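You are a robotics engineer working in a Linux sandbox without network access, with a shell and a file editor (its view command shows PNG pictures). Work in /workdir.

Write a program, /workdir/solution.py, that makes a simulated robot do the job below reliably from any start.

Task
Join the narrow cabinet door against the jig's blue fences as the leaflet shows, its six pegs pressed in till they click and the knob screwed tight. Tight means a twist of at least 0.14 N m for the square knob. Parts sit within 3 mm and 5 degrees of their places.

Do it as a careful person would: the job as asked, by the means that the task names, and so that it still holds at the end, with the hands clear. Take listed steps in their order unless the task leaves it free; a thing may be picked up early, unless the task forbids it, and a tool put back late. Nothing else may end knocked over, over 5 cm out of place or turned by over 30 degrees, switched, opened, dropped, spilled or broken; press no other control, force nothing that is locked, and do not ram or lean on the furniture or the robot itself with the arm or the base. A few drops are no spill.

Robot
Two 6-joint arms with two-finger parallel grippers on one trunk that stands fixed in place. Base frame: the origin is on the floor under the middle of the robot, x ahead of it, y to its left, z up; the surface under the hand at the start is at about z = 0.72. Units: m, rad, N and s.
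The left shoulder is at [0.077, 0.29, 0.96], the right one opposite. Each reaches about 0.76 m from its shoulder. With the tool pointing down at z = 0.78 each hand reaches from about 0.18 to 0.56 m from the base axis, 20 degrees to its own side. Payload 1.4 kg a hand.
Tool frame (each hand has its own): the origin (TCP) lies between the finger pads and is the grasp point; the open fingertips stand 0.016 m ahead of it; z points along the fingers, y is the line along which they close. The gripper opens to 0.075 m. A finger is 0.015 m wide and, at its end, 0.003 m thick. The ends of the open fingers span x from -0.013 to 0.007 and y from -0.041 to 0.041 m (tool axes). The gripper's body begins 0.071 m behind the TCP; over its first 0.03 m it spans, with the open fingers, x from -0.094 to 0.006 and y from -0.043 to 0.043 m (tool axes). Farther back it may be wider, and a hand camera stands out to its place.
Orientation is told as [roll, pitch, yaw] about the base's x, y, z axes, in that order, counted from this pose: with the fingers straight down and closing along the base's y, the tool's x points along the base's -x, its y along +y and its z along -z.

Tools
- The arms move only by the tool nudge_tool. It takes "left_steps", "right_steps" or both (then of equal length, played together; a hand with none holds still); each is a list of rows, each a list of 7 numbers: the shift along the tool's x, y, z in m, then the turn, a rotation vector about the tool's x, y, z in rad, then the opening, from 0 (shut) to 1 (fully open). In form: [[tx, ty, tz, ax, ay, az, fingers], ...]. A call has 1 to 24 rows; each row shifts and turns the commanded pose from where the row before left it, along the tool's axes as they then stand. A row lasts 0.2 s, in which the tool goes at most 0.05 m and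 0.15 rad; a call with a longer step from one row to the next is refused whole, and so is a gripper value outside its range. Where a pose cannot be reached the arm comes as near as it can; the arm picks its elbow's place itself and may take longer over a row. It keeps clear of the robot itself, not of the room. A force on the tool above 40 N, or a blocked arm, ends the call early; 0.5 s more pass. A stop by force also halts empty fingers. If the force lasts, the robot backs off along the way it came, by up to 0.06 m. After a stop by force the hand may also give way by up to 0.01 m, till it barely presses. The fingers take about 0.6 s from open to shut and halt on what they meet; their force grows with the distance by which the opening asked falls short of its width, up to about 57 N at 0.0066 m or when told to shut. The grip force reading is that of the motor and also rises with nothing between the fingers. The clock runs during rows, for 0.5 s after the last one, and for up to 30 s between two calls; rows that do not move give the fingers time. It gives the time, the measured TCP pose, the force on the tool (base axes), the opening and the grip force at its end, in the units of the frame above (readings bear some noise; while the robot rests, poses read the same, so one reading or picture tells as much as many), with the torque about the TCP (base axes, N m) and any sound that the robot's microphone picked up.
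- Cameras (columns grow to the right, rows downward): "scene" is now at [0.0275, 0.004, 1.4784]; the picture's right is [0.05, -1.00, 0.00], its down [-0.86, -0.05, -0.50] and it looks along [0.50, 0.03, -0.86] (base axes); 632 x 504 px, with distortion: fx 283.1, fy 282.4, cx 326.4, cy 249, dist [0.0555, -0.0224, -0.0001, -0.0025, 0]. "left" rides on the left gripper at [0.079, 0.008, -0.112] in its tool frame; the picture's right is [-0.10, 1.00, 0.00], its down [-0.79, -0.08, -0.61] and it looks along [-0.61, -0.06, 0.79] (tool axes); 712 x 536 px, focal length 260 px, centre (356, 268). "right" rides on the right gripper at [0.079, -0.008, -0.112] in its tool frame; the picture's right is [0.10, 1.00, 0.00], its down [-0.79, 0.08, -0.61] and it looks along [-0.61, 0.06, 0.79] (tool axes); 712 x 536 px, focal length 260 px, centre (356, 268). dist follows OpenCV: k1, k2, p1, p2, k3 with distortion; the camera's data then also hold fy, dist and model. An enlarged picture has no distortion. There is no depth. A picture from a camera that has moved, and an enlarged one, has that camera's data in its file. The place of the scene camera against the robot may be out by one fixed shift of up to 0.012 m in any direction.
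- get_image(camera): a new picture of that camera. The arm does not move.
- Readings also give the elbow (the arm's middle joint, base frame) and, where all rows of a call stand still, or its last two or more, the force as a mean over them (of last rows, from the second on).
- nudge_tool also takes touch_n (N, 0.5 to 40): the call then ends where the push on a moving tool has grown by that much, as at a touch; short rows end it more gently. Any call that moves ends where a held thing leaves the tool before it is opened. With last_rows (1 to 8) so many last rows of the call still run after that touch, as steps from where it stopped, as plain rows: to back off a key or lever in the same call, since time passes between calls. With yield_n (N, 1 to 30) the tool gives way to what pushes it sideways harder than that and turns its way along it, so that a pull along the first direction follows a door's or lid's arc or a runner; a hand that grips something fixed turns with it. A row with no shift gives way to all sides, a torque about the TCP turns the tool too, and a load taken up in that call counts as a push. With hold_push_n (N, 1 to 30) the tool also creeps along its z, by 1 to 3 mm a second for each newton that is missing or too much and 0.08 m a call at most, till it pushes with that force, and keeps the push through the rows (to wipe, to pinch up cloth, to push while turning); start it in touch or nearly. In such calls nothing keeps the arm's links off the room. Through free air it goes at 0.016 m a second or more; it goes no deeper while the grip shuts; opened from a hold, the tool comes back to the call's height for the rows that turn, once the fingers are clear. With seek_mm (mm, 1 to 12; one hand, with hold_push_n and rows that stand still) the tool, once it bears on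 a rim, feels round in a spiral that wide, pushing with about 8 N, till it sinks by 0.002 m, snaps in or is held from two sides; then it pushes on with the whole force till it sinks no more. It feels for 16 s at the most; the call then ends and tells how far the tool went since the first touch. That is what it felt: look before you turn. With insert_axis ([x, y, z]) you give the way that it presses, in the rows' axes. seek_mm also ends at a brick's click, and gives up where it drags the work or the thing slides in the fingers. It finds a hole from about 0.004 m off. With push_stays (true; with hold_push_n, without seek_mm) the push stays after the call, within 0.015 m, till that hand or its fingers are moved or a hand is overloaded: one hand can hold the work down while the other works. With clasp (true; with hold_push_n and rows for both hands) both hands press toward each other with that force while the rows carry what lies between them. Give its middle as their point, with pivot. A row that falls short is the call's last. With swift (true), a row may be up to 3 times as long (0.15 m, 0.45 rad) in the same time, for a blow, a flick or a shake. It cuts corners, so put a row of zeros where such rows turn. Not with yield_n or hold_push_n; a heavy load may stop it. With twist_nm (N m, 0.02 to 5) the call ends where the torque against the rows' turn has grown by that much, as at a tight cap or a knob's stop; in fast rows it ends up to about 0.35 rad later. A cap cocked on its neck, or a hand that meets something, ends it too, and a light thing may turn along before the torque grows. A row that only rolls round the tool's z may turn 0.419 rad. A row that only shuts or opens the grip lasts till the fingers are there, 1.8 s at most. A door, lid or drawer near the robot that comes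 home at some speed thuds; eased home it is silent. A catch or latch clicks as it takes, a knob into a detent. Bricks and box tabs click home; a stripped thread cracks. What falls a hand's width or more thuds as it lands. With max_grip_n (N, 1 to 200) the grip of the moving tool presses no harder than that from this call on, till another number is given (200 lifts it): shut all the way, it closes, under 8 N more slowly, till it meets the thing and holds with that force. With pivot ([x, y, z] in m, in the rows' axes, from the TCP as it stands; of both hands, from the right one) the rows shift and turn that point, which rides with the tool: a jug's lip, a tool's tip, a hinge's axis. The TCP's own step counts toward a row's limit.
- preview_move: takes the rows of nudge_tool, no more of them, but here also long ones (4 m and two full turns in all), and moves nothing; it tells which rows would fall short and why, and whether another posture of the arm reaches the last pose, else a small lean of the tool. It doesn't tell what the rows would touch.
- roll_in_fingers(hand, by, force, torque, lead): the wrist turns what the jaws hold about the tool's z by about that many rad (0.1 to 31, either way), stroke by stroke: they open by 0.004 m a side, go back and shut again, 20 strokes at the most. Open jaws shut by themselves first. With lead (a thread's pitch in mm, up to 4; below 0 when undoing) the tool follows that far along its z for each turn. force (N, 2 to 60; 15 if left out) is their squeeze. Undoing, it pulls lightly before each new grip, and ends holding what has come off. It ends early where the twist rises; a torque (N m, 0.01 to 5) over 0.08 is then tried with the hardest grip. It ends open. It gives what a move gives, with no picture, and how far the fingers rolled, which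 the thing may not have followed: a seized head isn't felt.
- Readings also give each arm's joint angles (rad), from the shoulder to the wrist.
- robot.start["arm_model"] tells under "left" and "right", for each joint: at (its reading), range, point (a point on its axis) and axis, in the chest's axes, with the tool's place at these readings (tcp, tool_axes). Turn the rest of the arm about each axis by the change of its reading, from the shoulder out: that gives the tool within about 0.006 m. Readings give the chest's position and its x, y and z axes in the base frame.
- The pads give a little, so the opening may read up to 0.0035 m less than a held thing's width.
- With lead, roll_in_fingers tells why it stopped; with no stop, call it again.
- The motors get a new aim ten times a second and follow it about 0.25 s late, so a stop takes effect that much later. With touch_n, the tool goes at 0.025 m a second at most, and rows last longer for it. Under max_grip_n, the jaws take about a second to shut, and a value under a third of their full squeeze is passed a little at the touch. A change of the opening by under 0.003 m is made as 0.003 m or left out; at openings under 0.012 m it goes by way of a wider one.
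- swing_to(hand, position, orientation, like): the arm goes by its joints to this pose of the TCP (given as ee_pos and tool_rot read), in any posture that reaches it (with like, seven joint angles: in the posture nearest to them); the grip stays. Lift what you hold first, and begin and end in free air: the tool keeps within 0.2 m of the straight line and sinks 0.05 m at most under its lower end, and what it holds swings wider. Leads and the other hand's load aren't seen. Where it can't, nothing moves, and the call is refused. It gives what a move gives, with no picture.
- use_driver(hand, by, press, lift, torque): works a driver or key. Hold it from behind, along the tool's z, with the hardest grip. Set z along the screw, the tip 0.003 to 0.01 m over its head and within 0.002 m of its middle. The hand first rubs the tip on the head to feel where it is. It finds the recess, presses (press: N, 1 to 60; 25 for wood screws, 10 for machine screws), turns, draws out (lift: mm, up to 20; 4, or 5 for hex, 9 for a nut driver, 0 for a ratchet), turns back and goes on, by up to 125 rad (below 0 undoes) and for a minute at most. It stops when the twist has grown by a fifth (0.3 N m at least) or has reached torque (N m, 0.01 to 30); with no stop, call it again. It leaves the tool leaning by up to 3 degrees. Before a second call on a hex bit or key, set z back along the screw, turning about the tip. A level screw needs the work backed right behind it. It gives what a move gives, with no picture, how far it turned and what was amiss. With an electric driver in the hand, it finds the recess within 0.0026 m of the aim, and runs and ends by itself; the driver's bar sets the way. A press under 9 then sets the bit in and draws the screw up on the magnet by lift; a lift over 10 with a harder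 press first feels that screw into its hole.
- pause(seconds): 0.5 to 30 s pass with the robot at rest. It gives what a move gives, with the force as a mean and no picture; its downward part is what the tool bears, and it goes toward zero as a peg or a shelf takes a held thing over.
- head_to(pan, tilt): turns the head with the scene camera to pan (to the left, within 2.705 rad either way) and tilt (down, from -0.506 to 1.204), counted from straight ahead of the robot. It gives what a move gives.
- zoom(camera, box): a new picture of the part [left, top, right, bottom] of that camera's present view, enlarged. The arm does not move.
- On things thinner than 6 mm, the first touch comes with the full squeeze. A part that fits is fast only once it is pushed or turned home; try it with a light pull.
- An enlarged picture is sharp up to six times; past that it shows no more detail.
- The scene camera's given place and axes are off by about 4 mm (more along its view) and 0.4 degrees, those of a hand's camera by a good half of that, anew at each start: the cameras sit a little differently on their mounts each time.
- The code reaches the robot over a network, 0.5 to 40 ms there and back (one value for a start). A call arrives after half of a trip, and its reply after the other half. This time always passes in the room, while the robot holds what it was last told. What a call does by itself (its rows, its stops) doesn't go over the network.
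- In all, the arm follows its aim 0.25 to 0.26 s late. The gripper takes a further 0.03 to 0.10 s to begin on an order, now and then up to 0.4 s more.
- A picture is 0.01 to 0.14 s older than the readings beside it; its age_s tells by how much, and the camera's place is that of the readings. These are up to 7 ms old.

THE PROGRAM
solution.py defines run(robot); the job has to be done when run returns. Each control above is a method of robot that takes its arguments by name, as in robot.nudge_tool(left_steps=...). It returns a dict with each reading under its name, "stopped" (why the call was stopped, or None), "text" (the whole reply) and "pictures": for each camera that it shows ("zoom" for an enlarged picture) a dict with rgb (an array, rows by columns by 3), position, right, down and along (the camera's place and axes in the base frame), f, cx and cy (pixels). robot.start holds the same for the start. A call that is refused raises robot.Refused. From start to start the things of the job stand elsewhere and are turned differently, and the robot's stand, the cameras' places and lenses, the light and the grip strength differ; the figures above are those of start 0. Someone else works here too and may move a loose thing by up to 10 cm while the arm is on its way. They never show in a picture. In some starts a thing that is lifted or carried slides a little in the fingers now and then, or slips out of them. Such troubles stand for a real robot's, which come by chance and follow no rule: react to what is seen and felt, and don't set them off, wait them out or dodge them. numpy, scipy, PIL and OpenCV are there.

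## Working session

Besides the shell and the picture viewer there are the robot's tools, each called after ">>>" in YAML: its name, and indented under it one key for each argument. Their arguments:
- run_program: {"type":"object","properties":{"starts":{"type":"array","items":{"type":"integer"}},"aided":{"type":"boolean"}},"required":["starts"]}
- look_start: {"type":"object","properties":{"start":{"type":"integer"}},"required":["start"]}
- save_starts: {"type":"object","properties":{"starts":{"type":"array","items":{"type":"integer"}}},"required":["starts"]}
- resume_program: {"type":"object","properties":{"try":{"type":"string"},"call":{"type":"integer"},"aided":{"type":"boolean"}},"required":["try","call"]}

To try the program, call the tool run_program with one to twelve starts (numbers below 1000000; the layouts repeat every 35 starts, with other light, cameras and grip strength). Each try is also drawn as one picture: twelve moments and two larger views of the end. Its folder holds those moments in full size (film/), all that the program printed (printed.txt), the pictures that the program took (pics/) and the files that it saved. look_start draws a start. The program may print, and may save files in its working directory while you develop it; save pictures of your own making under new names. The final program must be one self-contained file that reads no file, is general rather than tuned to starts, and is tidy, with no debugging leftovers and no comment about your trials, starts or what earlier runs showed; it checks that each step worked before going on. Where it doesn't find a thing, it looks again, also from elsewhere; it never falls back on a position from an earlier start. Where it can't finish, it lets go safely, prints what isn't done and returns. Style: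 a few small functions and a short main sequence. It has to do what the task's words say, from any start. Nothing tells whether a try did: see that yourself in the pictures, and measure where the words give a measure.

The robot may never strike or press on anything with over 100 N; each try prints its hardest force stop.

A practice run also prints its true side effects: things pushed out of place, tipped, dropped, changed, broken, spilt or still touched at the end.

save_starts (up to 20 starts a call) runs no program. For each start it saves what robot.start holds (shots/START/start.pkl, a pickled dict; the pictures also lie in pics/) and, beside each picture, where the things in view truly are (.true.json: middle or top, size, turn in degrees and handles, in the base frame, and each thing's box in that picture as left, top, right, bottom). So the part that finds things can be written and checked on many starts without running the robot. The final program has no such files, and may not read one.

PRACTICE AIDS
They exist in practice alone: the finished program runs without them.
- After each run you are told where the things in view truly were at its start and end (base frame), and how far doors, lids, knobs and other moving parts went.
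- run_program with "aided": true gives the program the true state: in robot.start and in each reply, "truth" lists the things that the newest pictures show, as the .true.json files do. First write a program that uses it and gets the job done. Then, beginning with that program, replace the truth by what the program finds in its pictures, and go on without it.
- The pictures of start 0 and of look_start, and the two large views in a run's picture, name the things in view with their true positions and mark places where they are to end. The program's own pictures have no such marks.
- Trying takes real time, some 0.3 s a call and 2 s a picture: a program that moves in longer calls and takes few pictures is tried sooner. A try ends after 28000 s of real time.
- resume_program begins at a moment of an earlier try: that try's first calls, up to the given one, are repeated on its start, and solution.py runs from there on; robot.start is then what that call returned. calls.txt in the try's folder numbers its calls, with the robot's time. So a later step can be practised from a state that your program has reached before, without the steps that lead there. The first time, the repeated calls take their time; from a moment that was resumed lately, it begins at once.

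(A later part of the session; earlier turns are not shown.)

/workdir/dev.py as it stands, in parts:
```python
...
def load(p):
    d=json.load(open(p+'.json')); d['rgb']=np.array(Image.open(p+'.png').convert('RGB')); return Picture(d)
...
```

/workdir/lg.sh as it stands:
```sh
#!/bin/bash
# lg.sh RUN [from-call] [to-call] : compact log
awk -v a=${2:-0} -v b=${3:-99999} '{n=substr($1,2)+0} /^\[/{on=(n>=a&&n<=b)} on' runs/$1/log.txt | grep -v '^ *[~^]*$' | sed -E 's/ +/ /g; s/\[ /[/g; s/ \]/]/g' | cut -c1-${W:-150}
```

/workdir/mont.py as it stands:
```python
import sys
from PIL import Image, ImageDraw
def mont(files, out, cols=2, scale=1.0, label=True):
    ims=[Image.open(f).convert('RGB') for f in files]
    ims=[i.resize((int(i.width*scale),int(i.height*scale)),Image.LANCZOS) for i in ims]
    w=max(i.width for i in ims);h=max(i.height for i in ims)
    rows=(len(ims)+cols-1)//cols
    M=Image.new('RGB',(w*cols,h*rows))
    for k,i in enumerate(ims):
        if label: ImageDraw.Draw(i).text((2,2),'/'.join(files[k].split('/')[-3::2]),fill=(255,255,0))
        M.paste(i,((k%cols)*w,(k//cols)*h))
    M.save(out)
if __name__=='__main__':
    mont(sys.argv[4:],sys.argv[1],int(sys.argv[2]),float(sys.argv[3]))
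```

```bash
cd /workdir && W=170 ./lg.sh 047_start118 690 925 | grep -v "press \[" | cut -c1-170 | head -70; W=170 ./lg.sh 047_start118 1360 1445 | grep -v "press \[" | head -40
```

```text
[697] grasp right peg [0.52 -0.14 0.76] tilt 20 miss [-0.3 -0.1 0.1 -0.3 1. 0.2] [2.9 0.4 -0.1]
[713] > heard: snap
[713] clicked True [0.4 0.7 14.6]
[719] o106 look right 0.75 arm [0.6 -0.6 -0.6 -0.1 0.1 -0.1] peg 0.45 [-0.1 0.3 0.]
[721] o107 look right 0.76 arm [0.1 -0.1 -0. -0. 0. -0.] peg 0.37 [-0.5 0.5 0.]
[723] o108 look right 0.74 arm [-0. -0. 0. -0. -0. -0.] peg 0.16 [0.3 0. 0.]
[725] o109 look right 0.76 arm [-0. -0.1 -0. 0. 0. -0.] peg 0.44 [-0.2 0.9 0.]
[725] TROUBLE peg_height < set_peg < go_on < attempt Trouble('the peg is not in its hole')
[733] o110 found, missing [] [('knob', 0.69, 0)]
[734] o111 inspect stile 0.90 0.90 [-0.2 0. 0.2]
[734] offset door 0.934 [-1.02 -0.91] -0.072
[737] o112 look right 0.81 arm [0.1 0.4 0.1 -0. 0. 0.] peg 0.68 [0.2 0.7 0.]
[737] proud 0.213 0.123
[744] o113 look right 0.78 arm [0.2 -0.3 0.1 -0. -0. -0.] peg 0.59 [0.2 0.4 0.]
[760] grasp right peg [0.52 -0.14 0.76] tilt 20 miss [0.5 0.2 -0.4 -0.2 0.8 -0.3] [3. 1. -0.9]
[786] clicked False [-2.4 0.3 32.6]
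[792] o114 look right 0.77 arm [0.5 -0.3 -0.4 -0.1 0.1 -0.1] peg 0.46 [-0.2 0.6 0.]
[794] o115 look right 0.76 arm [0.1 0.1 -0. -0. 0. -0.] peg 0.35 [-0.5 0.3 0.]
[796] o116 look right 0.75 arm [0. 0. 0. -0. -0. -0.] peg 0.25 [0.3 0.5 0.]
[798] o117 look right 0.77 arm [0. -0.2 0. -0. 0. -0.] peg 0.30 [-0.2 0.8 0.]
[798] TROUBLE peg_height < set_peg < go_on < attempt Trouble('the peg is not in its hole')
[806] o118 found, missing [] [('knob', 0.69, 0)]
[807] o119 inspect stile 0.90 0.89 [-0.2 0. 0.2]
[807] offset door 1.383 [-1.01 -1.52] -0.147
[809] o120 look left 0.84 arm [0.1 -0.3 0.3 -0. -0.1 -0.] stile 0.92 [-0.1 -0.6 0.]
[813] beside left 22 [-5.99 0.59 -0.35]
[815] shift [9.9 0.8 -0.2] err [-6.2 0.1 0.2] dq [-13. 18. -33.] q3 1.16 [-3.8 -1.1 4.9]
[815] pushed [-0.2 0.1 0.2 -0.3 0.9 0.3] [-3.8 -1.1 4.9]
[819] o121 inspect stile 0.94 0.91 [-0.3 -0. 0.2]
[819] offset door 0.493 [-1.01 -1.51] -0.004
[822] o122 look right 0.71 arm [-0.3 0.9 0.4 0. 0.2 0.] stile 0.87 [0.7 1.4 -0.1]
[825] beside right 22 [-0.79 -5.61 0.3]
[827] shift [1.9 14. 1.4] err [-1.7 -6.5 -0.4] dq [27. 8. -19.] q3 1.53 [-2.9 -4. -0.3]
[827] pushed [-1.7 3.5 -0.4 -1.5 -0.1 1.2] [-2.9 -4. -0.3]
[831] o123 inspect stile 0.92 0.91 [-0.3 -0. 0.1]
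[831] offset door 0.538 [-0.93 -0.43] -0.005
[834] o124 look right 0.81 arm [-0.1 1.6 0.1 0. 0. 0.2] peg 0.69 [0.3 0.9 0.]
[834] proud 0.316 0.010
[841] o125 look right 0.78 arm [0.3 -1.2 0.4 -0. 0. -0.1] peg 0.62 [0.4 0.5 0.]
[856] grasp right peg [0.52 -0.14 0.76] tilt 20 miss [0.1 0.7 -0.5 -0.1 1. 0.1] [-1.2 -0.4 -0.8]
[883] clicked False [-0.7 0. 33.5]
[889] o126 look right 0.76 arm [0.9 -0.9 -0.5 -0. 0. -0.1] peg 0.63 [-0.1 0.8 0.]
[889] proud 0.216 0.170
[889] DONE 8 1206
[892] o127 inspect stile 0.97 0.90 [-0.3 -0. 0.1]
[892] offset door 0.546 [-1.01 -0.55] 0.016
[892] plan peg left 10.213 4.126
[896] o128 look left 0.82 arm [-1. 0. 0.7 0.1 0.1 -0.]
[896] o129 peg 0.34 [22.2 -3.9 0. 0. 0. 78.1]
[896] TROUBLE find_peg_again < find_again < pick < fetch < fit_in < set_peg < go_on < attempt Trouble('the peg is not where it was')
[904] o130 found, missing [] [('knob', 0.69, 0)]
[905] o131 inspect stile 0.97 0.88 [-0.2 0. 0.1]
[905] offset door 0.448 [-1.03 -0.59] 0.006
[905] plan peg left 10.266 4.080
[908] o132 look left 0.81 arm [-0.9 0.3 1. 0.1 0.1 0.1]
[908] o133 peg 0.24 [23.7 -2.8 0. -0. -0. -131.7]
[908] TROUBLE find_peg_again < find_again < pick < fetch < fit_in < set_peg < go_on < attempt Trouble('the peg is not where it was')
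[916] o134 found, missing [] [('knob', 0.69, 0)]
[917] o135 inspect stile 0.97 0.89 [-0.2 0. 0.2]
[917] offset door 0.452 [-1.03 -0.57] 0.011
[917] plan peg left 13.310 5.316
[920] o136 look left 0.78 arm [-0.9 -0.8 0.9 0.1 0. 0.]
[920] o137 peg 0.30 [33.3 -5.2 -2. -2.4 -90. 2.5]
[920] TROUBLE find_peg_again < find_again < pick < fetch < fit_in < set_peg < go_on < attempt Trouble('the peg is not where it was')
[1364] o195 found, missing ['peg', 'peg'] [('knob', 0.69, 0)]
[1366] o196 look right 0.93 arm [0.3 1.5 -0.2 0.1 0. 0.1]
[1372] o197 found, missing [] [('knob', 0.69, 0)]
[1372] plan peg left 4.871 3.580
[1378] o198 look left 0.71 arm [-0.4 1. 0.6 0.1 0. -0.]
[1378] o199 peg 0.25 [37. -8.8 -2. -2.6 -90. 2.7]
[1378] TROUBLE find_peg_again < find_again < pick < fetch < fit_in < set_peg < go_on < attempt Trouble('the peg is not where it was')
[1386] o200 found, missing [] [('knob', 0.69, 0)]
[1387] o201 inspect stile 0.97 0.86 [-0.2 0. 0.1]
[1387] offset door 0.402 [-0.47 -0.78] 0.001
[1387] plan peg left 4.922 3.629
[1390] o202 look left 0.69 arm [-0.7 -0.3 1. 0. 0. 0.]
[1390] o203 peg 0.38 [39.6 -2.7 -2. -2.5 -90. 2.5]
[1390] TROUBLE find_peg_again < find_again < pick < fetch < fit_in < set_peg < go_on < attempt Trouble('the peg is not where it was')
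[1398] o204 found, missing [] [('knob', 0.69, 0)]
[1399] o205 inspect stile 0.96 0.87 [-0.2 0. 0.1]
[1399] offset door 0.405 [-0.47 -0.78] -0.002
[1399] plan peg left 7.223 4.207
[1402] o206 look left 0.72 arm [-0.6 0.1 0.4 0.1 0.1 0.]
[1402] o207 peg 0.33 [38. -3.9 -2. -2.5 -90. 2.4]
[1402] TROUBLE find_peg_again < find_again < pick < fetch < fit_in < set_peg < go_on < attempt Trouble('the peg is not where it was')
[1411] o208 inspect stile 0.97 0.87 [-0.2 0. 0.2]
[1411] offset door 0.407 [-0.47 -0.78] 0.001
[1413] o209 look right 0.98 arm [0. 0.4 0.2 0. -0.1 0.]
[1419] o210 found, missing ['peg', 'peg'] [('knob', 0.69, 0)]
[1421] o211 look right 0.81 arm [0.6 -1.1 -0.4 0. -0.2 -0.1]
[1427] o212 found, missing ['peg', 'peg'] [('knob', 0.69, 0)]
[1429] o213 look right 0.92 arm [0.2 0.2 -0.2 0.1 0. 0.]
[1435] o214 found, missing [] [('knob', 0.69, 0)]
[1435] plan peg left 10.602 6.647
[1440] o215 look left 0.71 arm [-0.2 0.4 0.6 0.1 0.1 -0.]
[1440] o216 peg 0.33 [38.4 -6.7 -2. -2.3 -90. 2.4]
[1440] TROUBLE find_peg_again < find_again < pick < fetch < fit_in < set_peg < go_on < attempt Trouble('the peg is not where it was')
```

```bash
cd /workdir && python mont.py tmp/m.png 2 0.6 runs/047_start118/o197_found.jpg runs/047_start118/o199_peg.jpg runs/047_start118/o129_peg.jpg runs/047_start118/o200_found.jpg && python -c "
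import cv2;print(cv2.imread('tmp/m.png').shape)"; python - <<'E'
import pickle,numpy as np
for n in (130,197,200):
    d=pickle.load(open(f'/workdir/runs/047_start118/found{n}.pkl','rb'))
    print(n,[(k,T[:3,3].round(3).tolist(),round(T[2,2],2)) for k,T in d['loose'] if k=='peg'])
E
```

```text
(1228, 2412, 3)
130 [('peg', [0.384, -0.225, 0.727], np.float64(0.0)), ('peg', [0.646, -0.23, 0.727], np.float64(0.0)), ('peg', [0.549, -0.352, 0.727], np.float64(0.0)), ('peg', [0.643, -0.424, 0.727], np.float64(0.0))]
197 [('peg', [0.549, -0.351, 0.727], np.float64(0.0)), ('peg', [0.383, -0.223, 0.727], np.float64(0.0))]
200 [('peg', [0.384, -0.225, 0.727], np.float64(0.0)), ('peg', [0.549, -0.352, 0.727], np.float64(0.0))]
```

View /workdir/tmp/m.png

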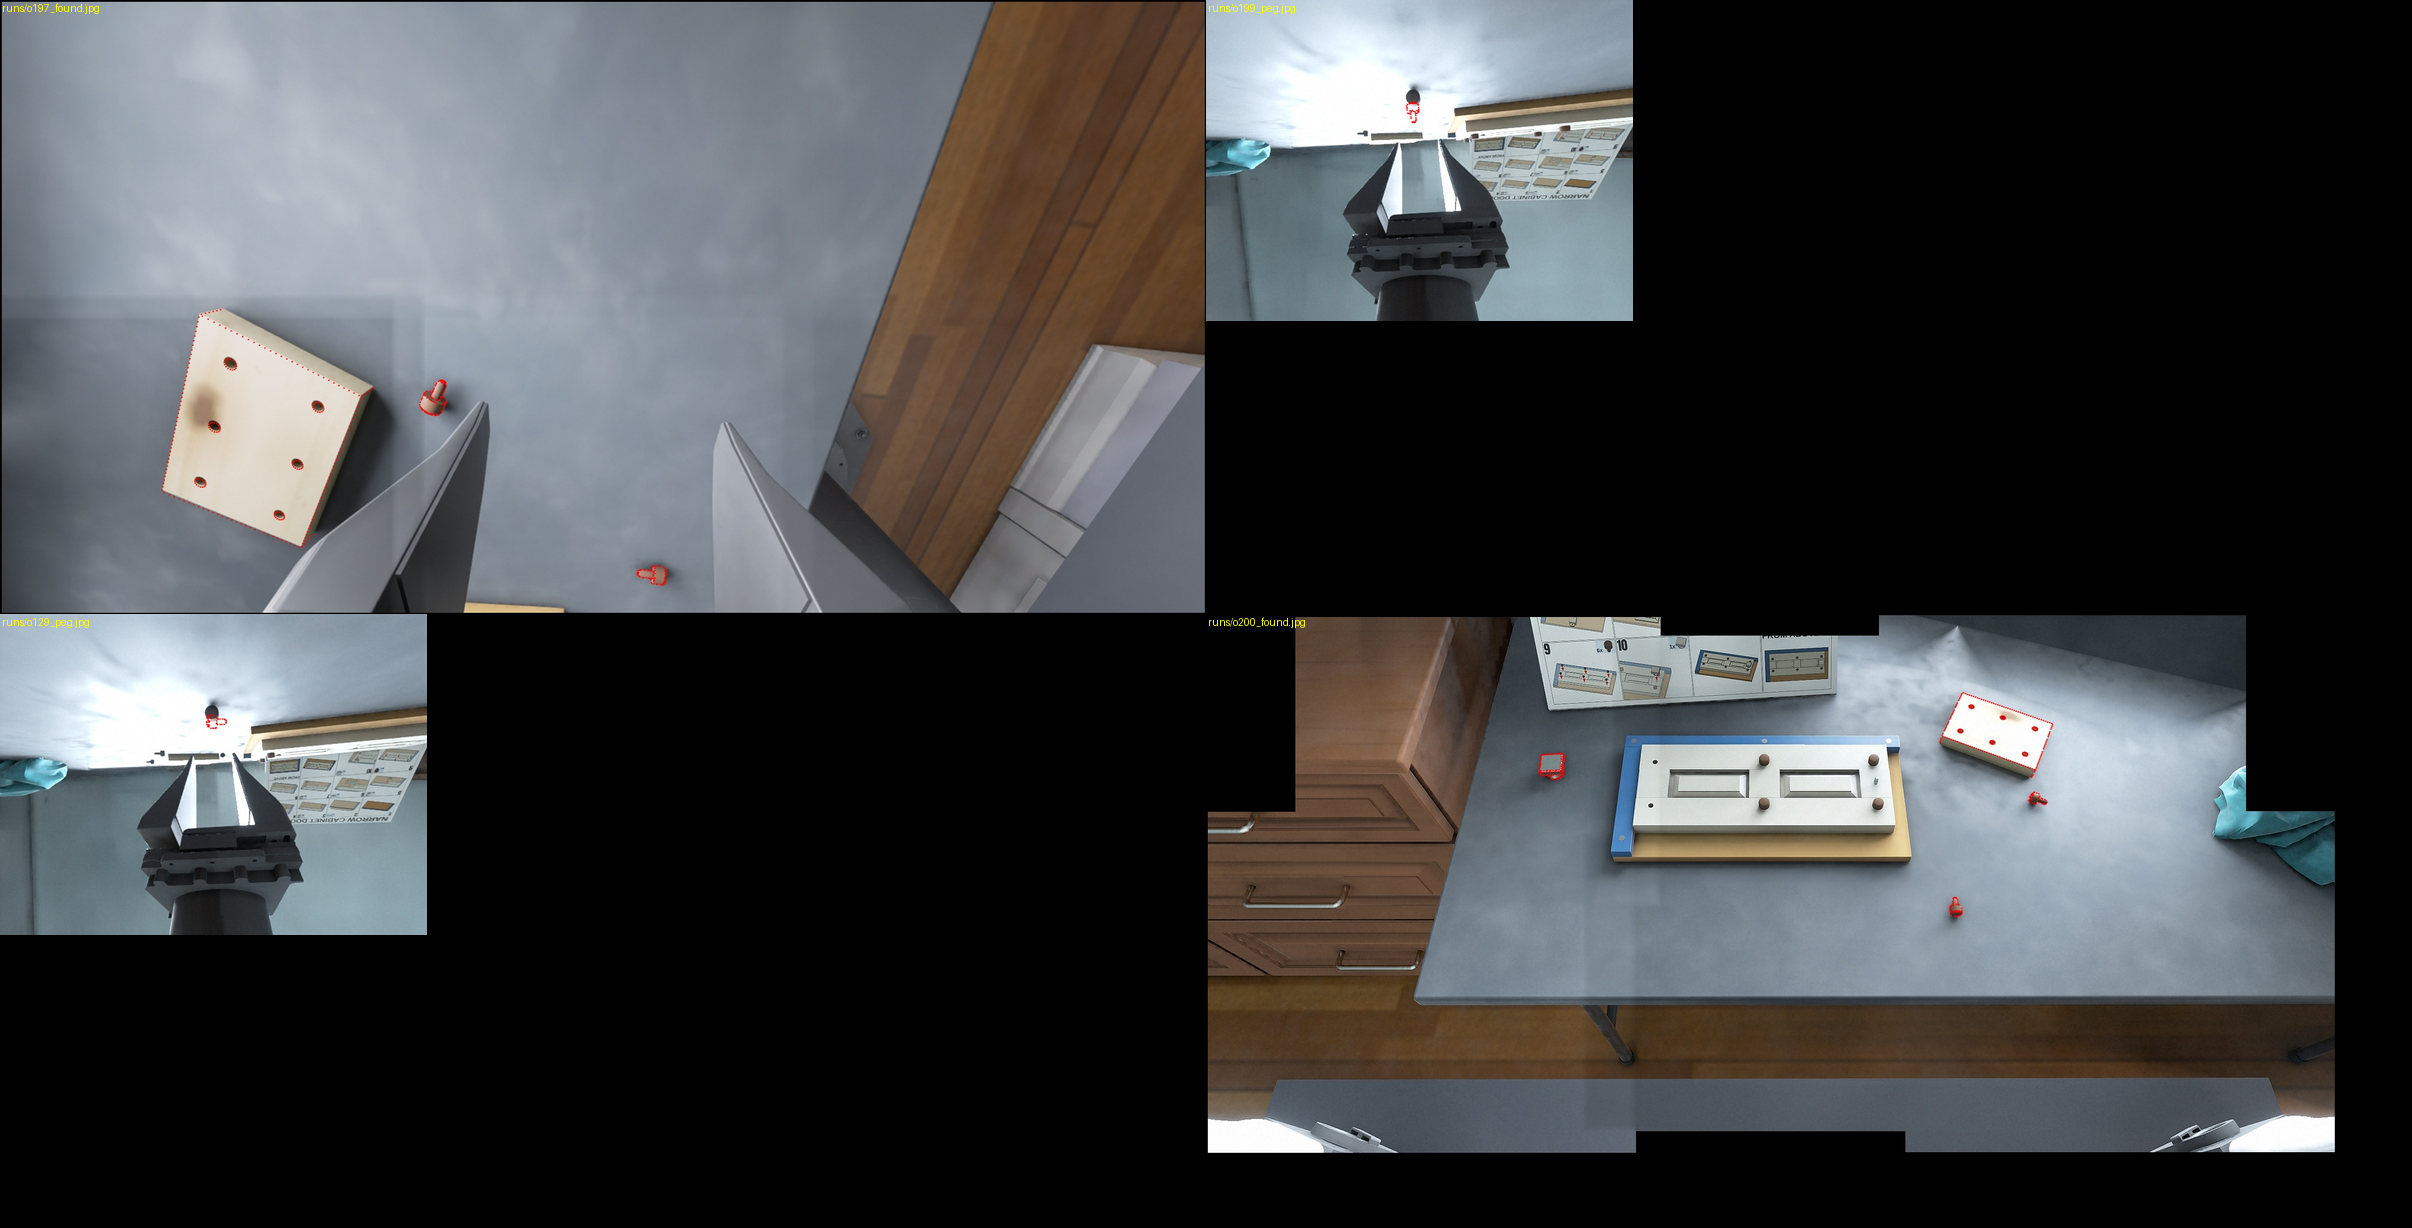

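```bash
cd /workdir && python - <<'E'
import cv2,numpy as np,glob
fs=['runs/047_start118/o106_look.jpg','runs/047_start118/o112_look.jpg']
ims=[cv2.imread(f) for f in fs]
cv2.imwrite('tmp/m.png',np.vstack([cv2.resize(i,(1424,536)) for i in ims]))
E
W=170 ./lg.sh 047_start120 960 1100 | grep -v "press \[" | head -50
```

```text
[1013] depth peg -13 0 [23.88 2.33 7.41] [3.6 -2.7 7.4]
[1025] > heard: snap
[1025] clicked True [-0.3 -2.2 21.7]
[1031] o127 look left 0.55 arm [0.5 0.9 -0.3 0.1 0.1 -0.] peg 0.12 [-0.1 0. 0.]
[1033] o128 look left 0.55 arm [0.4 0. 0.2 -0.1 0. 0.] peg 0.16 [0.2 -0.2 0.]
[1035] o129 look left 0.54 arm [0.2 0. 0.1 -0. 0. 0.] peg 0.20 [0.2 0.7 0.]
[1037] o130 look left 0.55 arm [0.2 -0. 0.2 -0. 0. 0.] peg 0.09 [0.1 0.3 0.]
[1037] TROUBLE peg_height < set_peg < go_on < attempt Trouble('the peg is not in its hole')
[1045] o131 found, missing [] [('knob', 0.74, 0)]
[1046] o132 inspect stile 0.92 0.87 [0. -0. 0.1]
[1046] offset door 20.750 [-0.58 -0.39] -0.463
[1048] o133 look left 0.84 arm [-0.1 -0.3 0.1 0. -0.2 0.] stile 0.92 [-0.5 -0.9 0.1]
[1053] beside left 22 [-5.73 0.34 -0.59]
[1055] shift [18.4 -0.2 -0.4] err [-8.3 1.2 1.5] dq [-17. 34. -61.] q3 1.53 [-5.3 0.5 6.3]
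[1055] pushed [-2.3 1.2 1.5 -0.6 2.9 0.3] [-5.3 0.5 6.3]
[1059] o134 inspect stile 0.25 0.81 [-0.1 -0.1 -0.]
[1059] TROUBLE inspect < square_up < set_peg < go_on < attempt Trouble('the stile is not where it should be')
[1065] o135 found, missing [] [('knob', 0.74, 0)]
[1066] o136 inspect stile 0.29 0.82 [-0. -0.1 -0.]
[1066] TROUBLE inspect < square_up < set_peg < go_on < attempt Trouble('the stile is not where it should be')
[1073] o137 inspect stile 0.28 0.82 [-0. -0.1 -0.]
[1073] TROUBLE inspect < square_up < set_peg < go_on < attempt Trouble('the stile is not where it should be')
[1079] o138 found, missing [] [('knob', 0.74, 0)]
[1080] o139 inspect stile 0.53 0.84 [-0. -0.1 -0.]
[1080] offset door -7.123 [-0.46 -0.34] -0.254
[1084] o140 look left 0.83 arm [-0.3 0.4 -0.3 -0. -0. 0.] peg 0.80 [0.2 0.2 0.]
[1084] proud -0.207 0.123
[1094] o141 look left 0.84 arm [-0.5 0.4 0.2 -0.1 0.1 0.] peg 0.82 [0.2 0.3 0.]
```

View /workdir/tmp/m.png

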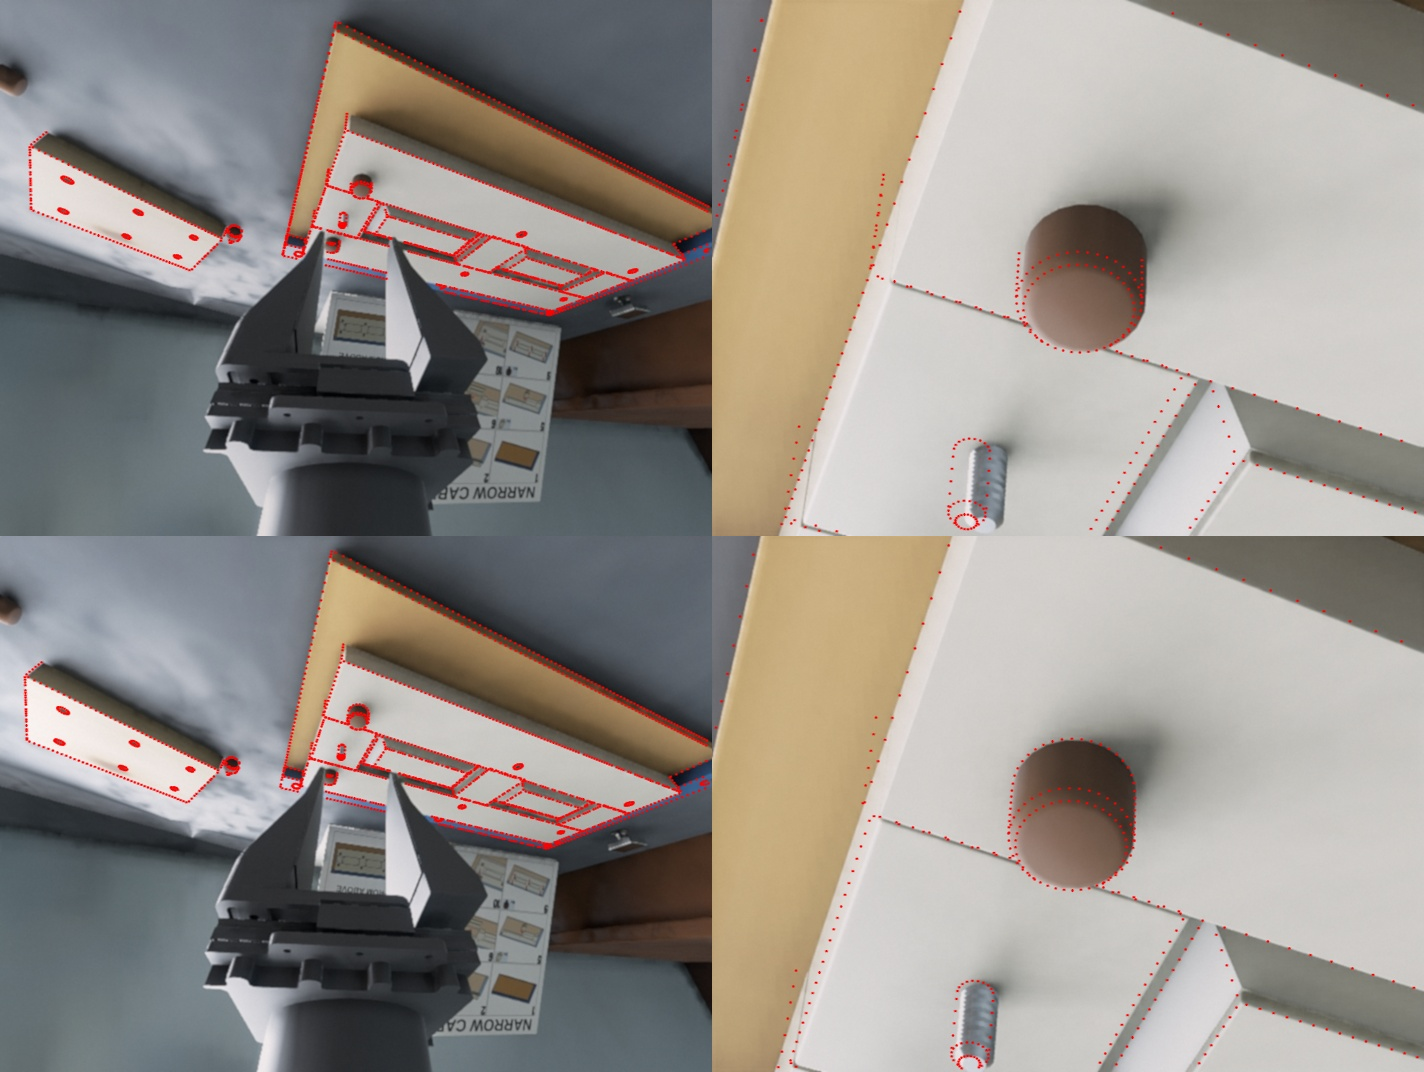

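```bash
cd /workdir && W=150 ./lg.sh 047_start120 1100 1735 | grep -v "press \[" | grep -v "look.*arm \[.*\]$" | head -90
```

```text
[1107] grasp left peg [0.59 0.11 0.76] tilt 30 miss [0.1 -0.1 -0.9 0.3 0.9 -0.] [0.9 -1.3 0.2]
[1134] clicked False [-3.8 0.9 31.8]
[1146] proud 0.390 0.213
[1146] DONE 9 1692
[1149] o146 inspect stile 0.54 0.85 [-0.1 -0.1 -0.]
[1149] offset door -6.973 [-0.78 -0.31] -0.302
[1149] plan peg right 19.341 2.962
[1151] o148 peg 0.96 [0.3 -0.4 0. -0. -0. -0.8]
[1174] grasp right peg [0.5 -0.14 0.73] tilt 20 miss [-0.4 0.2 -0.1 -0.2 0.7 0.] [-0.3 -0.7 0.4]
[1177] o150 hold peg 0.98 w12.9 [0.4 0.2 0.2 -0. -0.7 0.1]
[1179] o151 hold peg 0.97 w12.9 [0.1 -0. 0. 0. 0.2 0.1]
[1184] put right peg [0.32 0.1 0.73] miss [-1. -1.3 0.3 -0.5 0.5 -0.1] [-2.5 -3.1 7.3]
[1186] plan peg left 3.419 3.279
[1190] o154 peg 0.96 [4. -2.5 0. -0. -0. -0.5]
[1210] grasp left peg [0.33 0.1 0.73] tilt -28 miss [-0.2 -0.4 0.2 -0.7 1.5 0.1] [-1.4 0.2 4.6]
[1214] o156 hold peg 0.89 w12.9 [0.1 0. 0.1 0. -0. -0.1]
[1218] o158 hold peg 0.88 w12.9 [-0. 0. 0. -0. -0.3 0.]
[1240] depth peg 61 0 [-3.28 1.35 -1.43] [0.9 -0.4 7.7]
[1244] o161 hold peg 0.84 w12.9 [0. 0. 0. -0. 0.1 0.]
[1269] depth peg 60 0.002 [0.36 1.91 -0.09] [1.6 -0.9 8.2]
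[1273] o164 hold peg 0.83 w12.9 [-0. -0. 0. -0. 0. 0.]
[1293] depth peg 61 -0.002 [-4.56 0.67 -1.48] [-0.1 0.7 9.]
[1297] o167 hold peg 0.86 w12.9 [-0. 0. 0. 0. -0. -0.]
[1322] depth peg 60 0 [-3.17 2.48 -1.12] [1. -0.6 7.6]
[1326] o170 hold peg 0.85 w12.9 [-0. 0. -0. -0. 0. -0.]
[1353] depth peg 60 0.004 [0.39 2.86 -0.95] [1. 0.1 7.2]
[1357] o173 hold peg 0.84 w12.9 [-0. 0. 0. -0. -0. 0.]
[1381] depth peg 60 -0.004 [-6.2 0.46 -0.84] [0.6 -0.2 7.4]
[1382] TROUBLE fit_in < set_peg < go_on < attempt Trouble('the peg does not go into its place')
[1385] o175 hold peg 0.94 w12.9 [-0. -0. -0. 0. 0.2 -0.]
[1391] put left peg [0.33 0.1 0.73] miss [1.4 -2.4 -0. -0.4 0.8 0.2] [-1.1 0. 3.3]
[1401] o177 found, missing [] [('knob', 0.74, 0)]
[1402] o178 inspect stile 0.54 0.85 [-0. -0.1 -0.]
[1402] offset door -7.166 [-0.82 -0.27] -0.277
[1402] plan peg left 3.420 3.280
[1404] o180 peg 0.95 [-0.4 0.5 0. 0. -0. -0.2]
[1424] grasp left peg [0.33 0.1 0.73] tilt -28 miss [0.4 -1. 0.1 -0.1 1.4 0.3] [0. 1.9 5.5]
[1428] o182 hold peg 0.89 w12.5 [1.5 0. 0.9 0. -0.1 -0.1]
[1432] o184 hold peg 0.92 w12.5 [-0. 0. -0. 0. -0.2 -0.1]
[1451] depth peg 61 0 [-3.22 0.99 -1.32] [0.4 0. 7.1]
[1455] o187 hold peg 0.91 w12.5 [0. 0. 0. 0. 0.1 -0.1]
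[1491] depth peg 61 0.002 [-0.85 2.44 -0.9] [0.6 -0.6 7.7]
[1495] o190 hold peg 0.86 w12.5 [-0. 0.1 -0. -0. 0.1 -0.]
[1520] depth peg 61 -0.002 [-5.33 1.08 -1.42] [-0.2 -0.3 8.5]
[1524] o193 hold peg 0.92 w12.5 [0. -0.1 0. 0. -0.1 -0.1]
[1550] depth peg 61 0 [-3.27 2.38 -1.32] [-0.4 0.9 8.]
[1554] o196 hold peg 0.94 w12.5 [0. -0. 0. 0. -0.3 -0.]
[1580] depth peg 60 0.004 [0.53 2.56 -1.5] [-0.6 0.3 8.3]
[1584] o199 hold peg 0.94 w12.5 [-0. 0.1 -0. -0. 0.1 0.]
[1627] depth peg 61 -0.004 [-6.72 0.36 -1.01] [0.7 -1.3 8.1]
[1628] TROUBLE fit_in < set_peg < go_on < attempt Trouble('the peg does not go into its place')
[1629] > stopped in row 8 (left hand): the held thing left the tool; the commanded pose is now the measured one
[1638] o201 found, missing [] [('knob', 0.74, 0)]
[1639] o202 inspect stile 0.52 0.85 [-0. -0.1 -0.]
[1639] offset door -7.242 [-0.83 -0.32] -0.271
[1639] plan peg left 2.307 1.070
[1641] o204 peg 0.77 [-2.4 -1.3 -0.5 -0.3 2. -12.4]
[1662] grasp left peg [0.53 0.08 0.76] tilt 38 miss [0.1 -0.1 0.6 0.5 1.1 0.6] [-0.8 0.3 -0.1]
[1664] TROUBLE lose < check_hold < pick < fetch < fit_in < set_peg < go_on < attempt Trouble('the peg has slipped out of the fingers')
[1673] o206 inspect stile 0.51 0.86 [-0. -0.1 -0.]
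[1673] offset door -7.286 [-0.84 -0.3] -0.256
[1681] o208 found, missing [] [('knob', 0.74, 0)]
[1681] plan peg left 9.421 8.514
[1685] o210 peg 0.71 [-6.9 10.4 1.8 13.8 18.4 -9.2]
[1685] plan peg left 1.840 0.751
[1687] o212 peg 0.68 [0.7 2.5 -0.3 5.3 7.1 10.7]
[1701] grasp left peg [0.53 0.09 0.76] tilt 45 miss [0.2 -0.2 0.3 0.6 1.3 0.1] [-1.4 0.3 0.7]
[1703] TROUBLE lose < check_hold < pick < fetch < fit_in < set_peg < go_on < attempt Trouble('the peg has slipped out of the fingers')
[1711] o214 found, missing [] [('knob', 0.74, 0)]
[1712] o215 inspect stile 0.52 0.86 [-0. -0.1 -0.]
[1712] offset door -7.259 [-0.85 -0.31] -0.266
[1712] plan peg left 1.305 0.409
[1714] o217 peg 0.78 [-2.8 -1.1 -0.7 -0.7 3. -1.7]
[1728] grasp left peg [0.53 0.08 0.76] tilt 42 miss [-0. 0.3 -0.8 0.6 1.3 2.5] [-1.9 0.4 1.6]
[1730] TROUBLE lose < check_hold < pick < fetch < fit_in < set_peg < go_on < attempt Trouble('the peg has slipped out of the fingers')
```

```bash
cd /workdir && W=150 ./lg.sh 047_start128 1540 1865 | grep -v "press \[" | grep -v "look.*arm \[[^]]*\]$" | head -80
```

```text
[1547] clicked False [2.4 -1. 11.7]
[1553] o204 look left 0.82 arm [-0.7 0.4 0.1 0. 0. 0.1] peg 0.75 [0.4 0.4 0.]
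[1553] proud 2.126 0.205
[1559] o205 look left 0.80 arm [-0.1 -0.1 0.2 -0. -0. 0.] peg 0.76 [0.1 -0.1 0.]
[1573] grasp left peg [0.54 0.2 0.76] tilt 20 miss [-0.1 0.1 0.8 0.4 0.9 0.2] [0.2 -0.1 0.4]
[1581] > heard: snap
[1581] clicked True [1.1 0.1 6.9]
[1587] o206 look left 0.81 arm [-0.4 -0.7 -0.1 0.1 0. 0.] peg 0.80 [0.4 0.8 0.]
[1587] proud 0.905 0.124
[1587] DONE 11 2160
[1590] o207 inspect stile 0.89 0.88 [-0.1 0.1 0.1]
[1590] offset door 0.715 [-0.53 -0.64] -0.042
[1594] o209 peg 0.82 [0.6 -1.3 -0. 0. -0. -0.7]
[1606] dragging [-6.16 -2.09 -9.25] [-2.1 -0.2 1.6]
[1607] dragging [3.83 0.4 4.21] [1. -1. 5.2]
[1608] drawn right peg 4 [-12.12 -7. 0.] 60 [3.73 0.32 3.32] [-0.4 -0.8 1.5]
[1610] o211 peg 0.74 [1.1 2.8 0. -0. 0. 9.5]
[1612] o213 peg 0.76 [3.4 -0.3 0. 0. -0. -9.7]
[1626] dragging [-3.83 -2.52 -0.75] [1. 1.3 1.4]
[1627] dragging [-3.13 -2.44 0.15] [2.6 1.3 5.6]
[1628] drawn right peg 4 [-12.12 -7. 0.] 60 [-3.6 -3.05 -1.05] [-1.3 0. 1.3]
[1630] o215 peg 0.73 [-2.3 1.5 0. -0. -0. 26.5]
[1632] o217 peg 0.74 [5.6 0.6 0. 0. -0. -26.9]
[1644] dragging [-3.81 -4.81 1.71] [3.4 1. 3.6]
[1645] dragging [-3.17 -3.76 0.23] [3.2 3.3 4.3]
[1646] dragging [-2.73 -2.47 -0.96] [1.9 3. 5.1]
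[1647] drawn right peg 4 [-12.12 -7. 0.] 60 [-3.06 -2.87 -1.78] [-0.7 0.1 0.1]
[1649] o219 peg 0.70 [5.1 1.5 0. 0. -0. 12.]
[1651] o221 peg 0.76 [2.4 1.1 0. 0. 0. -10.9]
[1668] dragging [-3.2 -2.25 -0.84] [0.4 0.3 0.8]
[1669] drawn right peg 4 [-12.12 -7. 0.] 60 [-3.07 -2.32 -0.69] [-0.3 -0.8 -0.6]
[1671] o223 peg 0.70 [3.7 1.3 0. 0. 0. -0.5]
[1673] o225 peg 0.76 [-1.8 1.4 0. 0. 0. 12.2]
[1689] dragging [-3.2 -5.59 2.15] [0.5 1.2 4.3]
[1690] dragging [-3.04 -4.52 1.54] [3.6 2.4 5.8]
[1691] dragging [-2.46 -3.35 0.29] [2.9 3.6 5.1]
[1692] dragging [-2.07 -0.98 -0.27] [3.7 2.7 4.8]
[1693] drawn right peg 4 [-7. -12.12 0.] 60 [-2.41 -1.99 -1.34] [0.5 0.7 0.1]
[1695] o227 peg 0.70 [1.9 3. 0. 0. 0. -1.]
[1697] o229 peg 0.76 [1.4 1.6 0. 0. 0. 1.1]
[1710] dragging [-5.09 -4.47 -0.13] [4.3 0.6 3.3]
[1711] dragging [-4.36 -3.45 -1.59] [5. 2.8 4.3]
[1712] dragging [-3.82 -2.61 -3.09] [5.1 2.3 4.9]
[1713] dragging [-2.92 -0.65 -3.67] [4.6 2.8 5.6]
[1714] drawn right peg 4 [-12.12 -7. 0.] 60 [-3.15 -1.15 -5.4] [-0.2 -0.2 0.7]
[1716] o231 peg 0.68 [0.5 1.6 0. 0. 0. 13.]
[1718] o233 peg 0.75 [4.5 1.5 0. 0. 0. -25.6]
[1732] dragging [-5.39 -1.72 0.68] [3.5 -0.4 5.]
[1733] dragging [-4.3 -1.8 -2.16] [4.8 0.1 3.1]
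[1734] dragging [-3.67 -1.59 -3.67] [4.3 0. 3.5]
[1735] drawn right peg 4 [-14. 0. 0.] 60 [-4.46 -1.8 -5.18] [-0.6 -1. 2.9]
[1737] o235 peg 0.75 [5.2 1.9 0. 0. 0. 12.9]
[1739] o237 peg 0.76 [3.3 -0.4 0. 0. 0. -12.3]
[1754] dragging [-2.08 -1.41 -1.32] [0.1 -0.7 -0.3]
[1755] drawn right peg 4 [-12.12 -7. 0.] 60 [-1.7 -1.21 -0.81] [-0.2 -0.5 -0.5]
[1757] o239 peg 0.71 [1.3 2.4 0. 0. 0. 12.2]
[1759] o241 peg 0.73 [3.2 0.1 0. 0. 0. -13.2]
[1772] dragging [-4.34 -4.03 -1.71] [0.3 0.6 1.3]
[1773] dragging [-3.26 -2.48 -0.92] [1.5 3. 4.5]
[1774] dragging [-2.62 -1.95 -2.49] [3.3 1.3 7.]
[1775] drawn right peg 4 [-12.12 -7. 0.] 60 [-3.16 -2.94 -4.11] [-0.2 -0.2 2.3]
[1777] o243 peg 0.71 [3.6 0.8 0. 0. 0. 2.]
[1779] o245 peg 0.73 [1.4 1.1 0. 0. -0. -1.5]
[1800] dragging [-1.86 -7.09 3.45] [2.8 2.6 3.8]
[1801] dragging [-1.73 -5.62 2.51] [2.6 3.3 5.1]
[1802] dragging [-1.61 -3.11 2.07] [3.3 2.5 5.2]
[1803] drawn right peg 4 [-7. -12.12 0.] 60 [-1.7 -4.07 0.95] [-1.4 -0.4 2.1]
[1805] o247 peg 0.69 [2.1 1.9 0. -0. 0. 1.1]
[1805] TROUBLE fetch < fit_in < set_peg < go_on < attempt Trouble('the peg could not be brought into reach')
[1813] o248 found, missing [] [('knob', 0.65, 0)]
[1814] o249 inspect stile 0.91 0.88 [-0.1 0.1 0.1]
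[1814] offset door 0.726 [-0.39 -0.64] -0.042
[1817] o251 peg 0.82 [0.1 -2.5 0. -0. 0. -0.8]
[1834] dragging [-19.45 -1.8 -36.94] [3. 0. 8.7]
[1835] dragging [7.69 2.85 -8.76] [-1.5 0.2 0.7]
[1836] drawn right peg 4 [-12.12 -7. 0.] 60 [8.39 4.45 -8.06] [0.6 0.5 0.9]
[1838] o253 peg 0.80 [37.4 -0.3 0. 0. -0. 0.4]
[1838] TROUBLE draw_out < fetch < fit_in < set_peg < go_on < attempt Trouble("the peg can't be taken")
[1846] o254 found, missing [] [('knob', 0.65, 0)]
[1847] o255 inspect stile 0.90 0.88 [-0.1 0.1 0.1]
```

```bash
cd /workdir && python - <<'E'
import pickle,numpy as np,glob
for f in sorted(glob.glob('/workdir/runs/047_start128/found*.pkl')):
    d=pickle.load(open(f,'rb'))
    print(f[-7:],d['call'],[(T[:2,3].round(3).tolist(),round(np.degrees(np.arctan2(T[1,2],T[0,2])))) for k,T in d['loose'] if k=='peg'])
E
grep -n "plan peg\|grasp.* peg\|put " runs/047_start128/log.txt | cut -c1-110 | tail -32; python mont.py tmp/m.png 3 0.8 runs/047_start128/o209_peg.jpg runs/047_start128/o211_peg.jpg runs/047_start128/o253_peg.jpg
```

```text
001.pkl 10 [([0.632, -0.21], -45), ([0.675, -0.17], 163), ([0.464, -0.346], -59), ([0.413, -0.28], 11), ([0.494, -0.15], -138), ([0.689, -0.249], -161)]
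054.pkl 294 [([0.632, -0.21], -45), ([0.675, -0.17], 162), ([0.464, -0.346], -59), ([0.413, -0.279], 11), ([0.689, -0.25], -153), ([0.493, -0.149], -147)]
179.pkl 1381 [([0.631, -0.209], -45), ([0.747, -0.17], 76)]
248.pkl 1813 [([0.749, -0.17], 76)]
254.pkl 1846 [([0.78, -0.178], 76)]
258.pkl 1862 [([0.78, -0.179], 75)]
259.pkl 1870 [([0.78, -0.178], 76)]
261.pkl 1877 [([0.78, -0.178], 76)]
265.pkl 1893 [([0.779, -0.183], 75)]
266.pkl 1901 [([0.78, -0.177], 76)]
268.pkl 1908 [([0.779, -0.177], 75)]
272.pkl 1924 [([0.781, -0.179], 74)]
273.pkl 1932 [([0.78, -0.178], 76)]
275.pkl 1939 [([0.779, -0.178], 76)]
669:[803] plan peg left 3.418 3.281
692:[829] grasp left peg [0.31 0.1  0.73] tilt -28 miss [-0.9 -0.7  0.4 -0.   1.7 -0.5] [-0.5  2.5  4.7]
791:[937] grasp right peg [ 0.47 -0.09  0.76] tilt 20 miss [-0.1  0.  -0.8 -0.6  1.  -0.3] [ 0.4  0.1 -0.9]
819:[971] plan peg right 19.610 3.165
851:[1003] grasp right peg [ 0.69 -0.25  0.73] tilt 45 miss [ 0.3 -0.1  0.3  0.1  0.3  4.6] [-1.8  0.6  0.5]
859:[1014] put right peg [0.35 0.15 0.73] miss [-0.2  1.3  0.1  0.2  0.2  0.3] [-1.4 -1.6  4.5]
860:[1016] plan peg left 3.485 3.349
883:[1042] grasp left peg [0.36 0.15 0.73] tilt -33 miss [-0.2  0.9  0.1  1.8  0.5  0.1] [-1.2  1.3  4.8]
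954:[1121] grasp left peg [0.54 0.06 0.76] tilt 20 miss [ 0.  -0.1  0.6  0.3  0.5 -0.4] [0.  0.1 1. ]
978:[1148] plan peg right 19.839 3.550
1004:[1174] grasp right peg [ 0.63 -0.21  0.73] tilt 40 miss [ 0.   0.2 -0.9 -0.1  0.3  1.1] [-2.2 -0.3  0.2]
1015:[1187] put right peg [ 0.63 -0.21  0.73] miss [ 4.8  1.3 -1.4  0.2 -0.9 -0.1] [0.9 1.2 3.2]
1016:[1189] plan peg right 31.462 15.069
1019:[1191] plan peg right 32.239 15.851
1043:[1215] grasp right peg [ 0.49 -0.15  0.73] tilt 30 miss [ 0.3 -0.2 -0.7 -0.4  0.9 -2.3] [-1.  -0.2  0. ]
1053:[1228] put right peg [ 0.35 -0.1   0.73] miss [-1.3 -0.3  0.4 -0.6  0.9  0.1] [-4.9 -2.  11.5]
1054:[1230] plan peg right 3.417 3.281
1077:[1253] grasp right peg [ 0.35 -0.1   0.73] tilt -28 miss [ 1.  -0.2 -0.   0.5  1.9  0.5] [-1.7 -0.8  5. ]
1132:[1317] grasp left peg [0.47 0.06 0.76] tilt 20 miss [-0.2 -0.7 -0.1  0.7  0.7 -0.3] [ 0.9 -0.7  1.6]
1164:[1354] plan peg right 38.671 22.384
1181:[1371] grasp right peg [ 0.68 -0.17  0.73] tilt 45 miss [-0.4  0.1 -0.3 -0.3  0.4 -2.1] [-1.9 -1.   0.5]
1186:[1382] plan peg right 19.948 3.670
1215:[1411] grasp right peg [ 0.63 -0.21  0.73] tilt 40 miss [-0.8 -0.3 -0.9 -0.3  0.6  1. ] [-3.4 -0.4  1.7]
1236:[1434] put right peg [ 0.63 -0.21  0.73] miss [ 4.1  1.7 -0.3 -0.7 -1.  -0.3] [0.  1.8 6.3]
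1237:[1436] plan peg right 31.512 15.120
1240:[1438] plan peg right 31.610 15.221
1243:[1440] plan peg right 19.545 3.267
1267:[1464] grasp right peg [ 0.63 -0.21  0.73] tilt 40 miss [ 0.4  0.   0.1 -0.3  0.   0.7] [-2.8 -1.5 -0.1]
1276:[1476] put right peg [ 0.35 -0.05  0.73] miss [-2.7 -0.5  1.1 -0.2  0.7 -0.1] [-2.9 -1.6  4. ]
1277:[1478] plan peg left 3.314 3.128
1297:[1501] grasp left peg [ 0.35 -0.05  0.73] tilt 50 miss [-0.   0.  -0.5  0.9  1.   0.4] [-1.3  1.8  2.3]
1362:[1573] grasp left peg [0.54 0.2  0.76] tilt 20 miss [-0.1  0.1  0.8  0.4  0.9  0.2] [ 0.2 -0.1  0.4]
```

View /workdir/tmp/m.png

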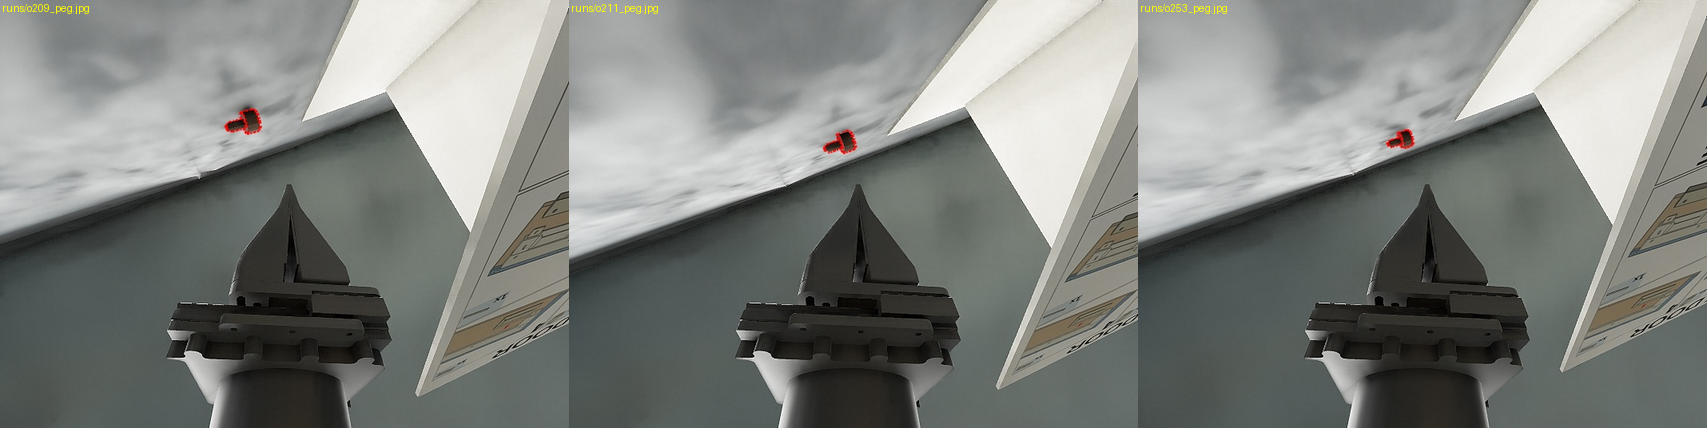

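```bash
cd /workdir && for r in "1148 1192" "1354 1380" "1405 1470"; do W=150 ./lg.sh 047_start128 $r | grep -v "press \[" | grep -v "look.*arm \[[^]]*\]$"; echo; done; python mont.py tmp/m.png 3 0.8 $(ls runs/047_start128/o1{49,50,51,52,53,77,78}_*.jpg | head -6); ls runs/047_start128/o1{49,50,51,52,53,77,78}_*.jpg
```

```text
[1148] o148 inspect stile 0.89 0.89 [-0.2 0.1 0.1]
[1148] offset door 0.900 [-0.48 -0.43] 0.098
[1148] plan peg right 19.839 3.550
[1150] o150 peg 0.89 [1.4 -0.2 0. 0. 0. 0.6]
[1158] o151 look right 0.94 arm [-2.5 -1.7 -0.1 -0.1 -0.1 0.2] peg 0.96 [-0.5 -0.2 -0.9]
[1174] grasp right peg [0.63 -0.21 0.73] tilt 40 miss [0. 0.2 -0.9 -0.1 0.3 1.1] [-2.2 -0.3 0.2]
[1177] o152 hold peg 0.98 w12.6 [-1.3 -0.2 -0.8 -0.2 -0.3 -0.5]
[1179] o153 hold peg 0.98 w12.6 [-0. 0. -0. -0.1 -0.2 -0.2]
[1187] put right peg [0.63 -0.21 0.73] miss [4.8 1.3 -1.4 0.2 -0.9 -0.1] [0.9 1.2 3.2]
[1189] plan peg right 31.462 15.069
[1191] o156 peg 0.59 [59.7 37. 0. 0. -0.1 -44.9]
[1191] plan peg right 32.239 15.851

[1354] o175 inspect stile 0.88 0.87 [-0.2 0.1 0.1]
[1354] offset door 0.745 [-0.56 -0.61] -0.087
[1354] plan peg right 38.671 22.384
[1356] o177 peg 0.92 [0.2 -1.5 0. 0. -0. -1.1]
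[1362] o178 look right 0.60 arm [-0.1 -0.3 0.3 -0.1 -0. -0.1] peg 0.79 [0.1 0.5 2.1]
[1371] grasp right peg [0.68 -0.17 0.73] tilt 45 miss [-0.4 0.1 -0.3 -0.3 0.4 -2.1] [-1.9 -1. 0.5]
[1373] TROUBLE lose < check_hold < pick < fetch < fit_in < set_peg < go_on < attempt Trouble('the peg has slipped out of the fingers')

[1411] grasp right peg [0.63 -0.21 0.73] tilt 40 miss [-0.8 -0.3 -0.9 -0.3 0.6 1.] [-3.4 -0.4 1.7]
[1414] o184 hold peg 0.96 w12.5 [-1.1 -0.3 -0.6 -0.2 0.1 -0.3]
[1416] o185 hold peg 0.98 w12.5 [-0. 0. 0. -0.1 0.1 -0.1]
[1434] put right peg [0.63 -0.21 0.73] miss [4.1 1.7 -0.3 -0.7 -1. -0.3] [0. 1.8 6.3]
[1436] plan peg right 31.512 15.120
[1438] o188 peg 0.86 [31.4 17.5 0. 0.3 -0.3 0.2]
[1438] plan peg right 31.610 15.221
[1440] o190 peg 0.76 [-34.9 -18.3 0. 0. 0. 4.8]
[1440] plan peg right 19.545 3.267
[1442] o192 peg 0.90 [-0.2 0.5 0. -0. -0. -3.6]
[1453] o193 look right 0.95 arm [-2.2 -0. -0.4 -0.2 -0.1 0.1] peg 0.94 [-0.2 -0.1 -0.9]
[1464] grasp right peg [0.63 -0.21 0.73] tilt 40 miss [0.4 0. 0.1 -0.3 0. 0.7] [-2.8 -1.5 -0.1]
[1467] o194 hold peg 0.94 w12.5 [0.8 -0.4 0.5 -0.1 -0.7 -0.1]
[1470] o195 hold peg 0.93 w12.5 [0. 0. 0. -0.1 0.5 -0.2]

runs/047_start128/o149_look.jpg
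runs/047_start128/o150_peg.jpg
runs/047_start128/o151_look.jpg
runs/047_start128/o152_hold.jpg
runs/047_start128/o153_hold.jpg
runs/047_start128/o177_peg.jpg
runs/047_start128/o178_look.jpg
```

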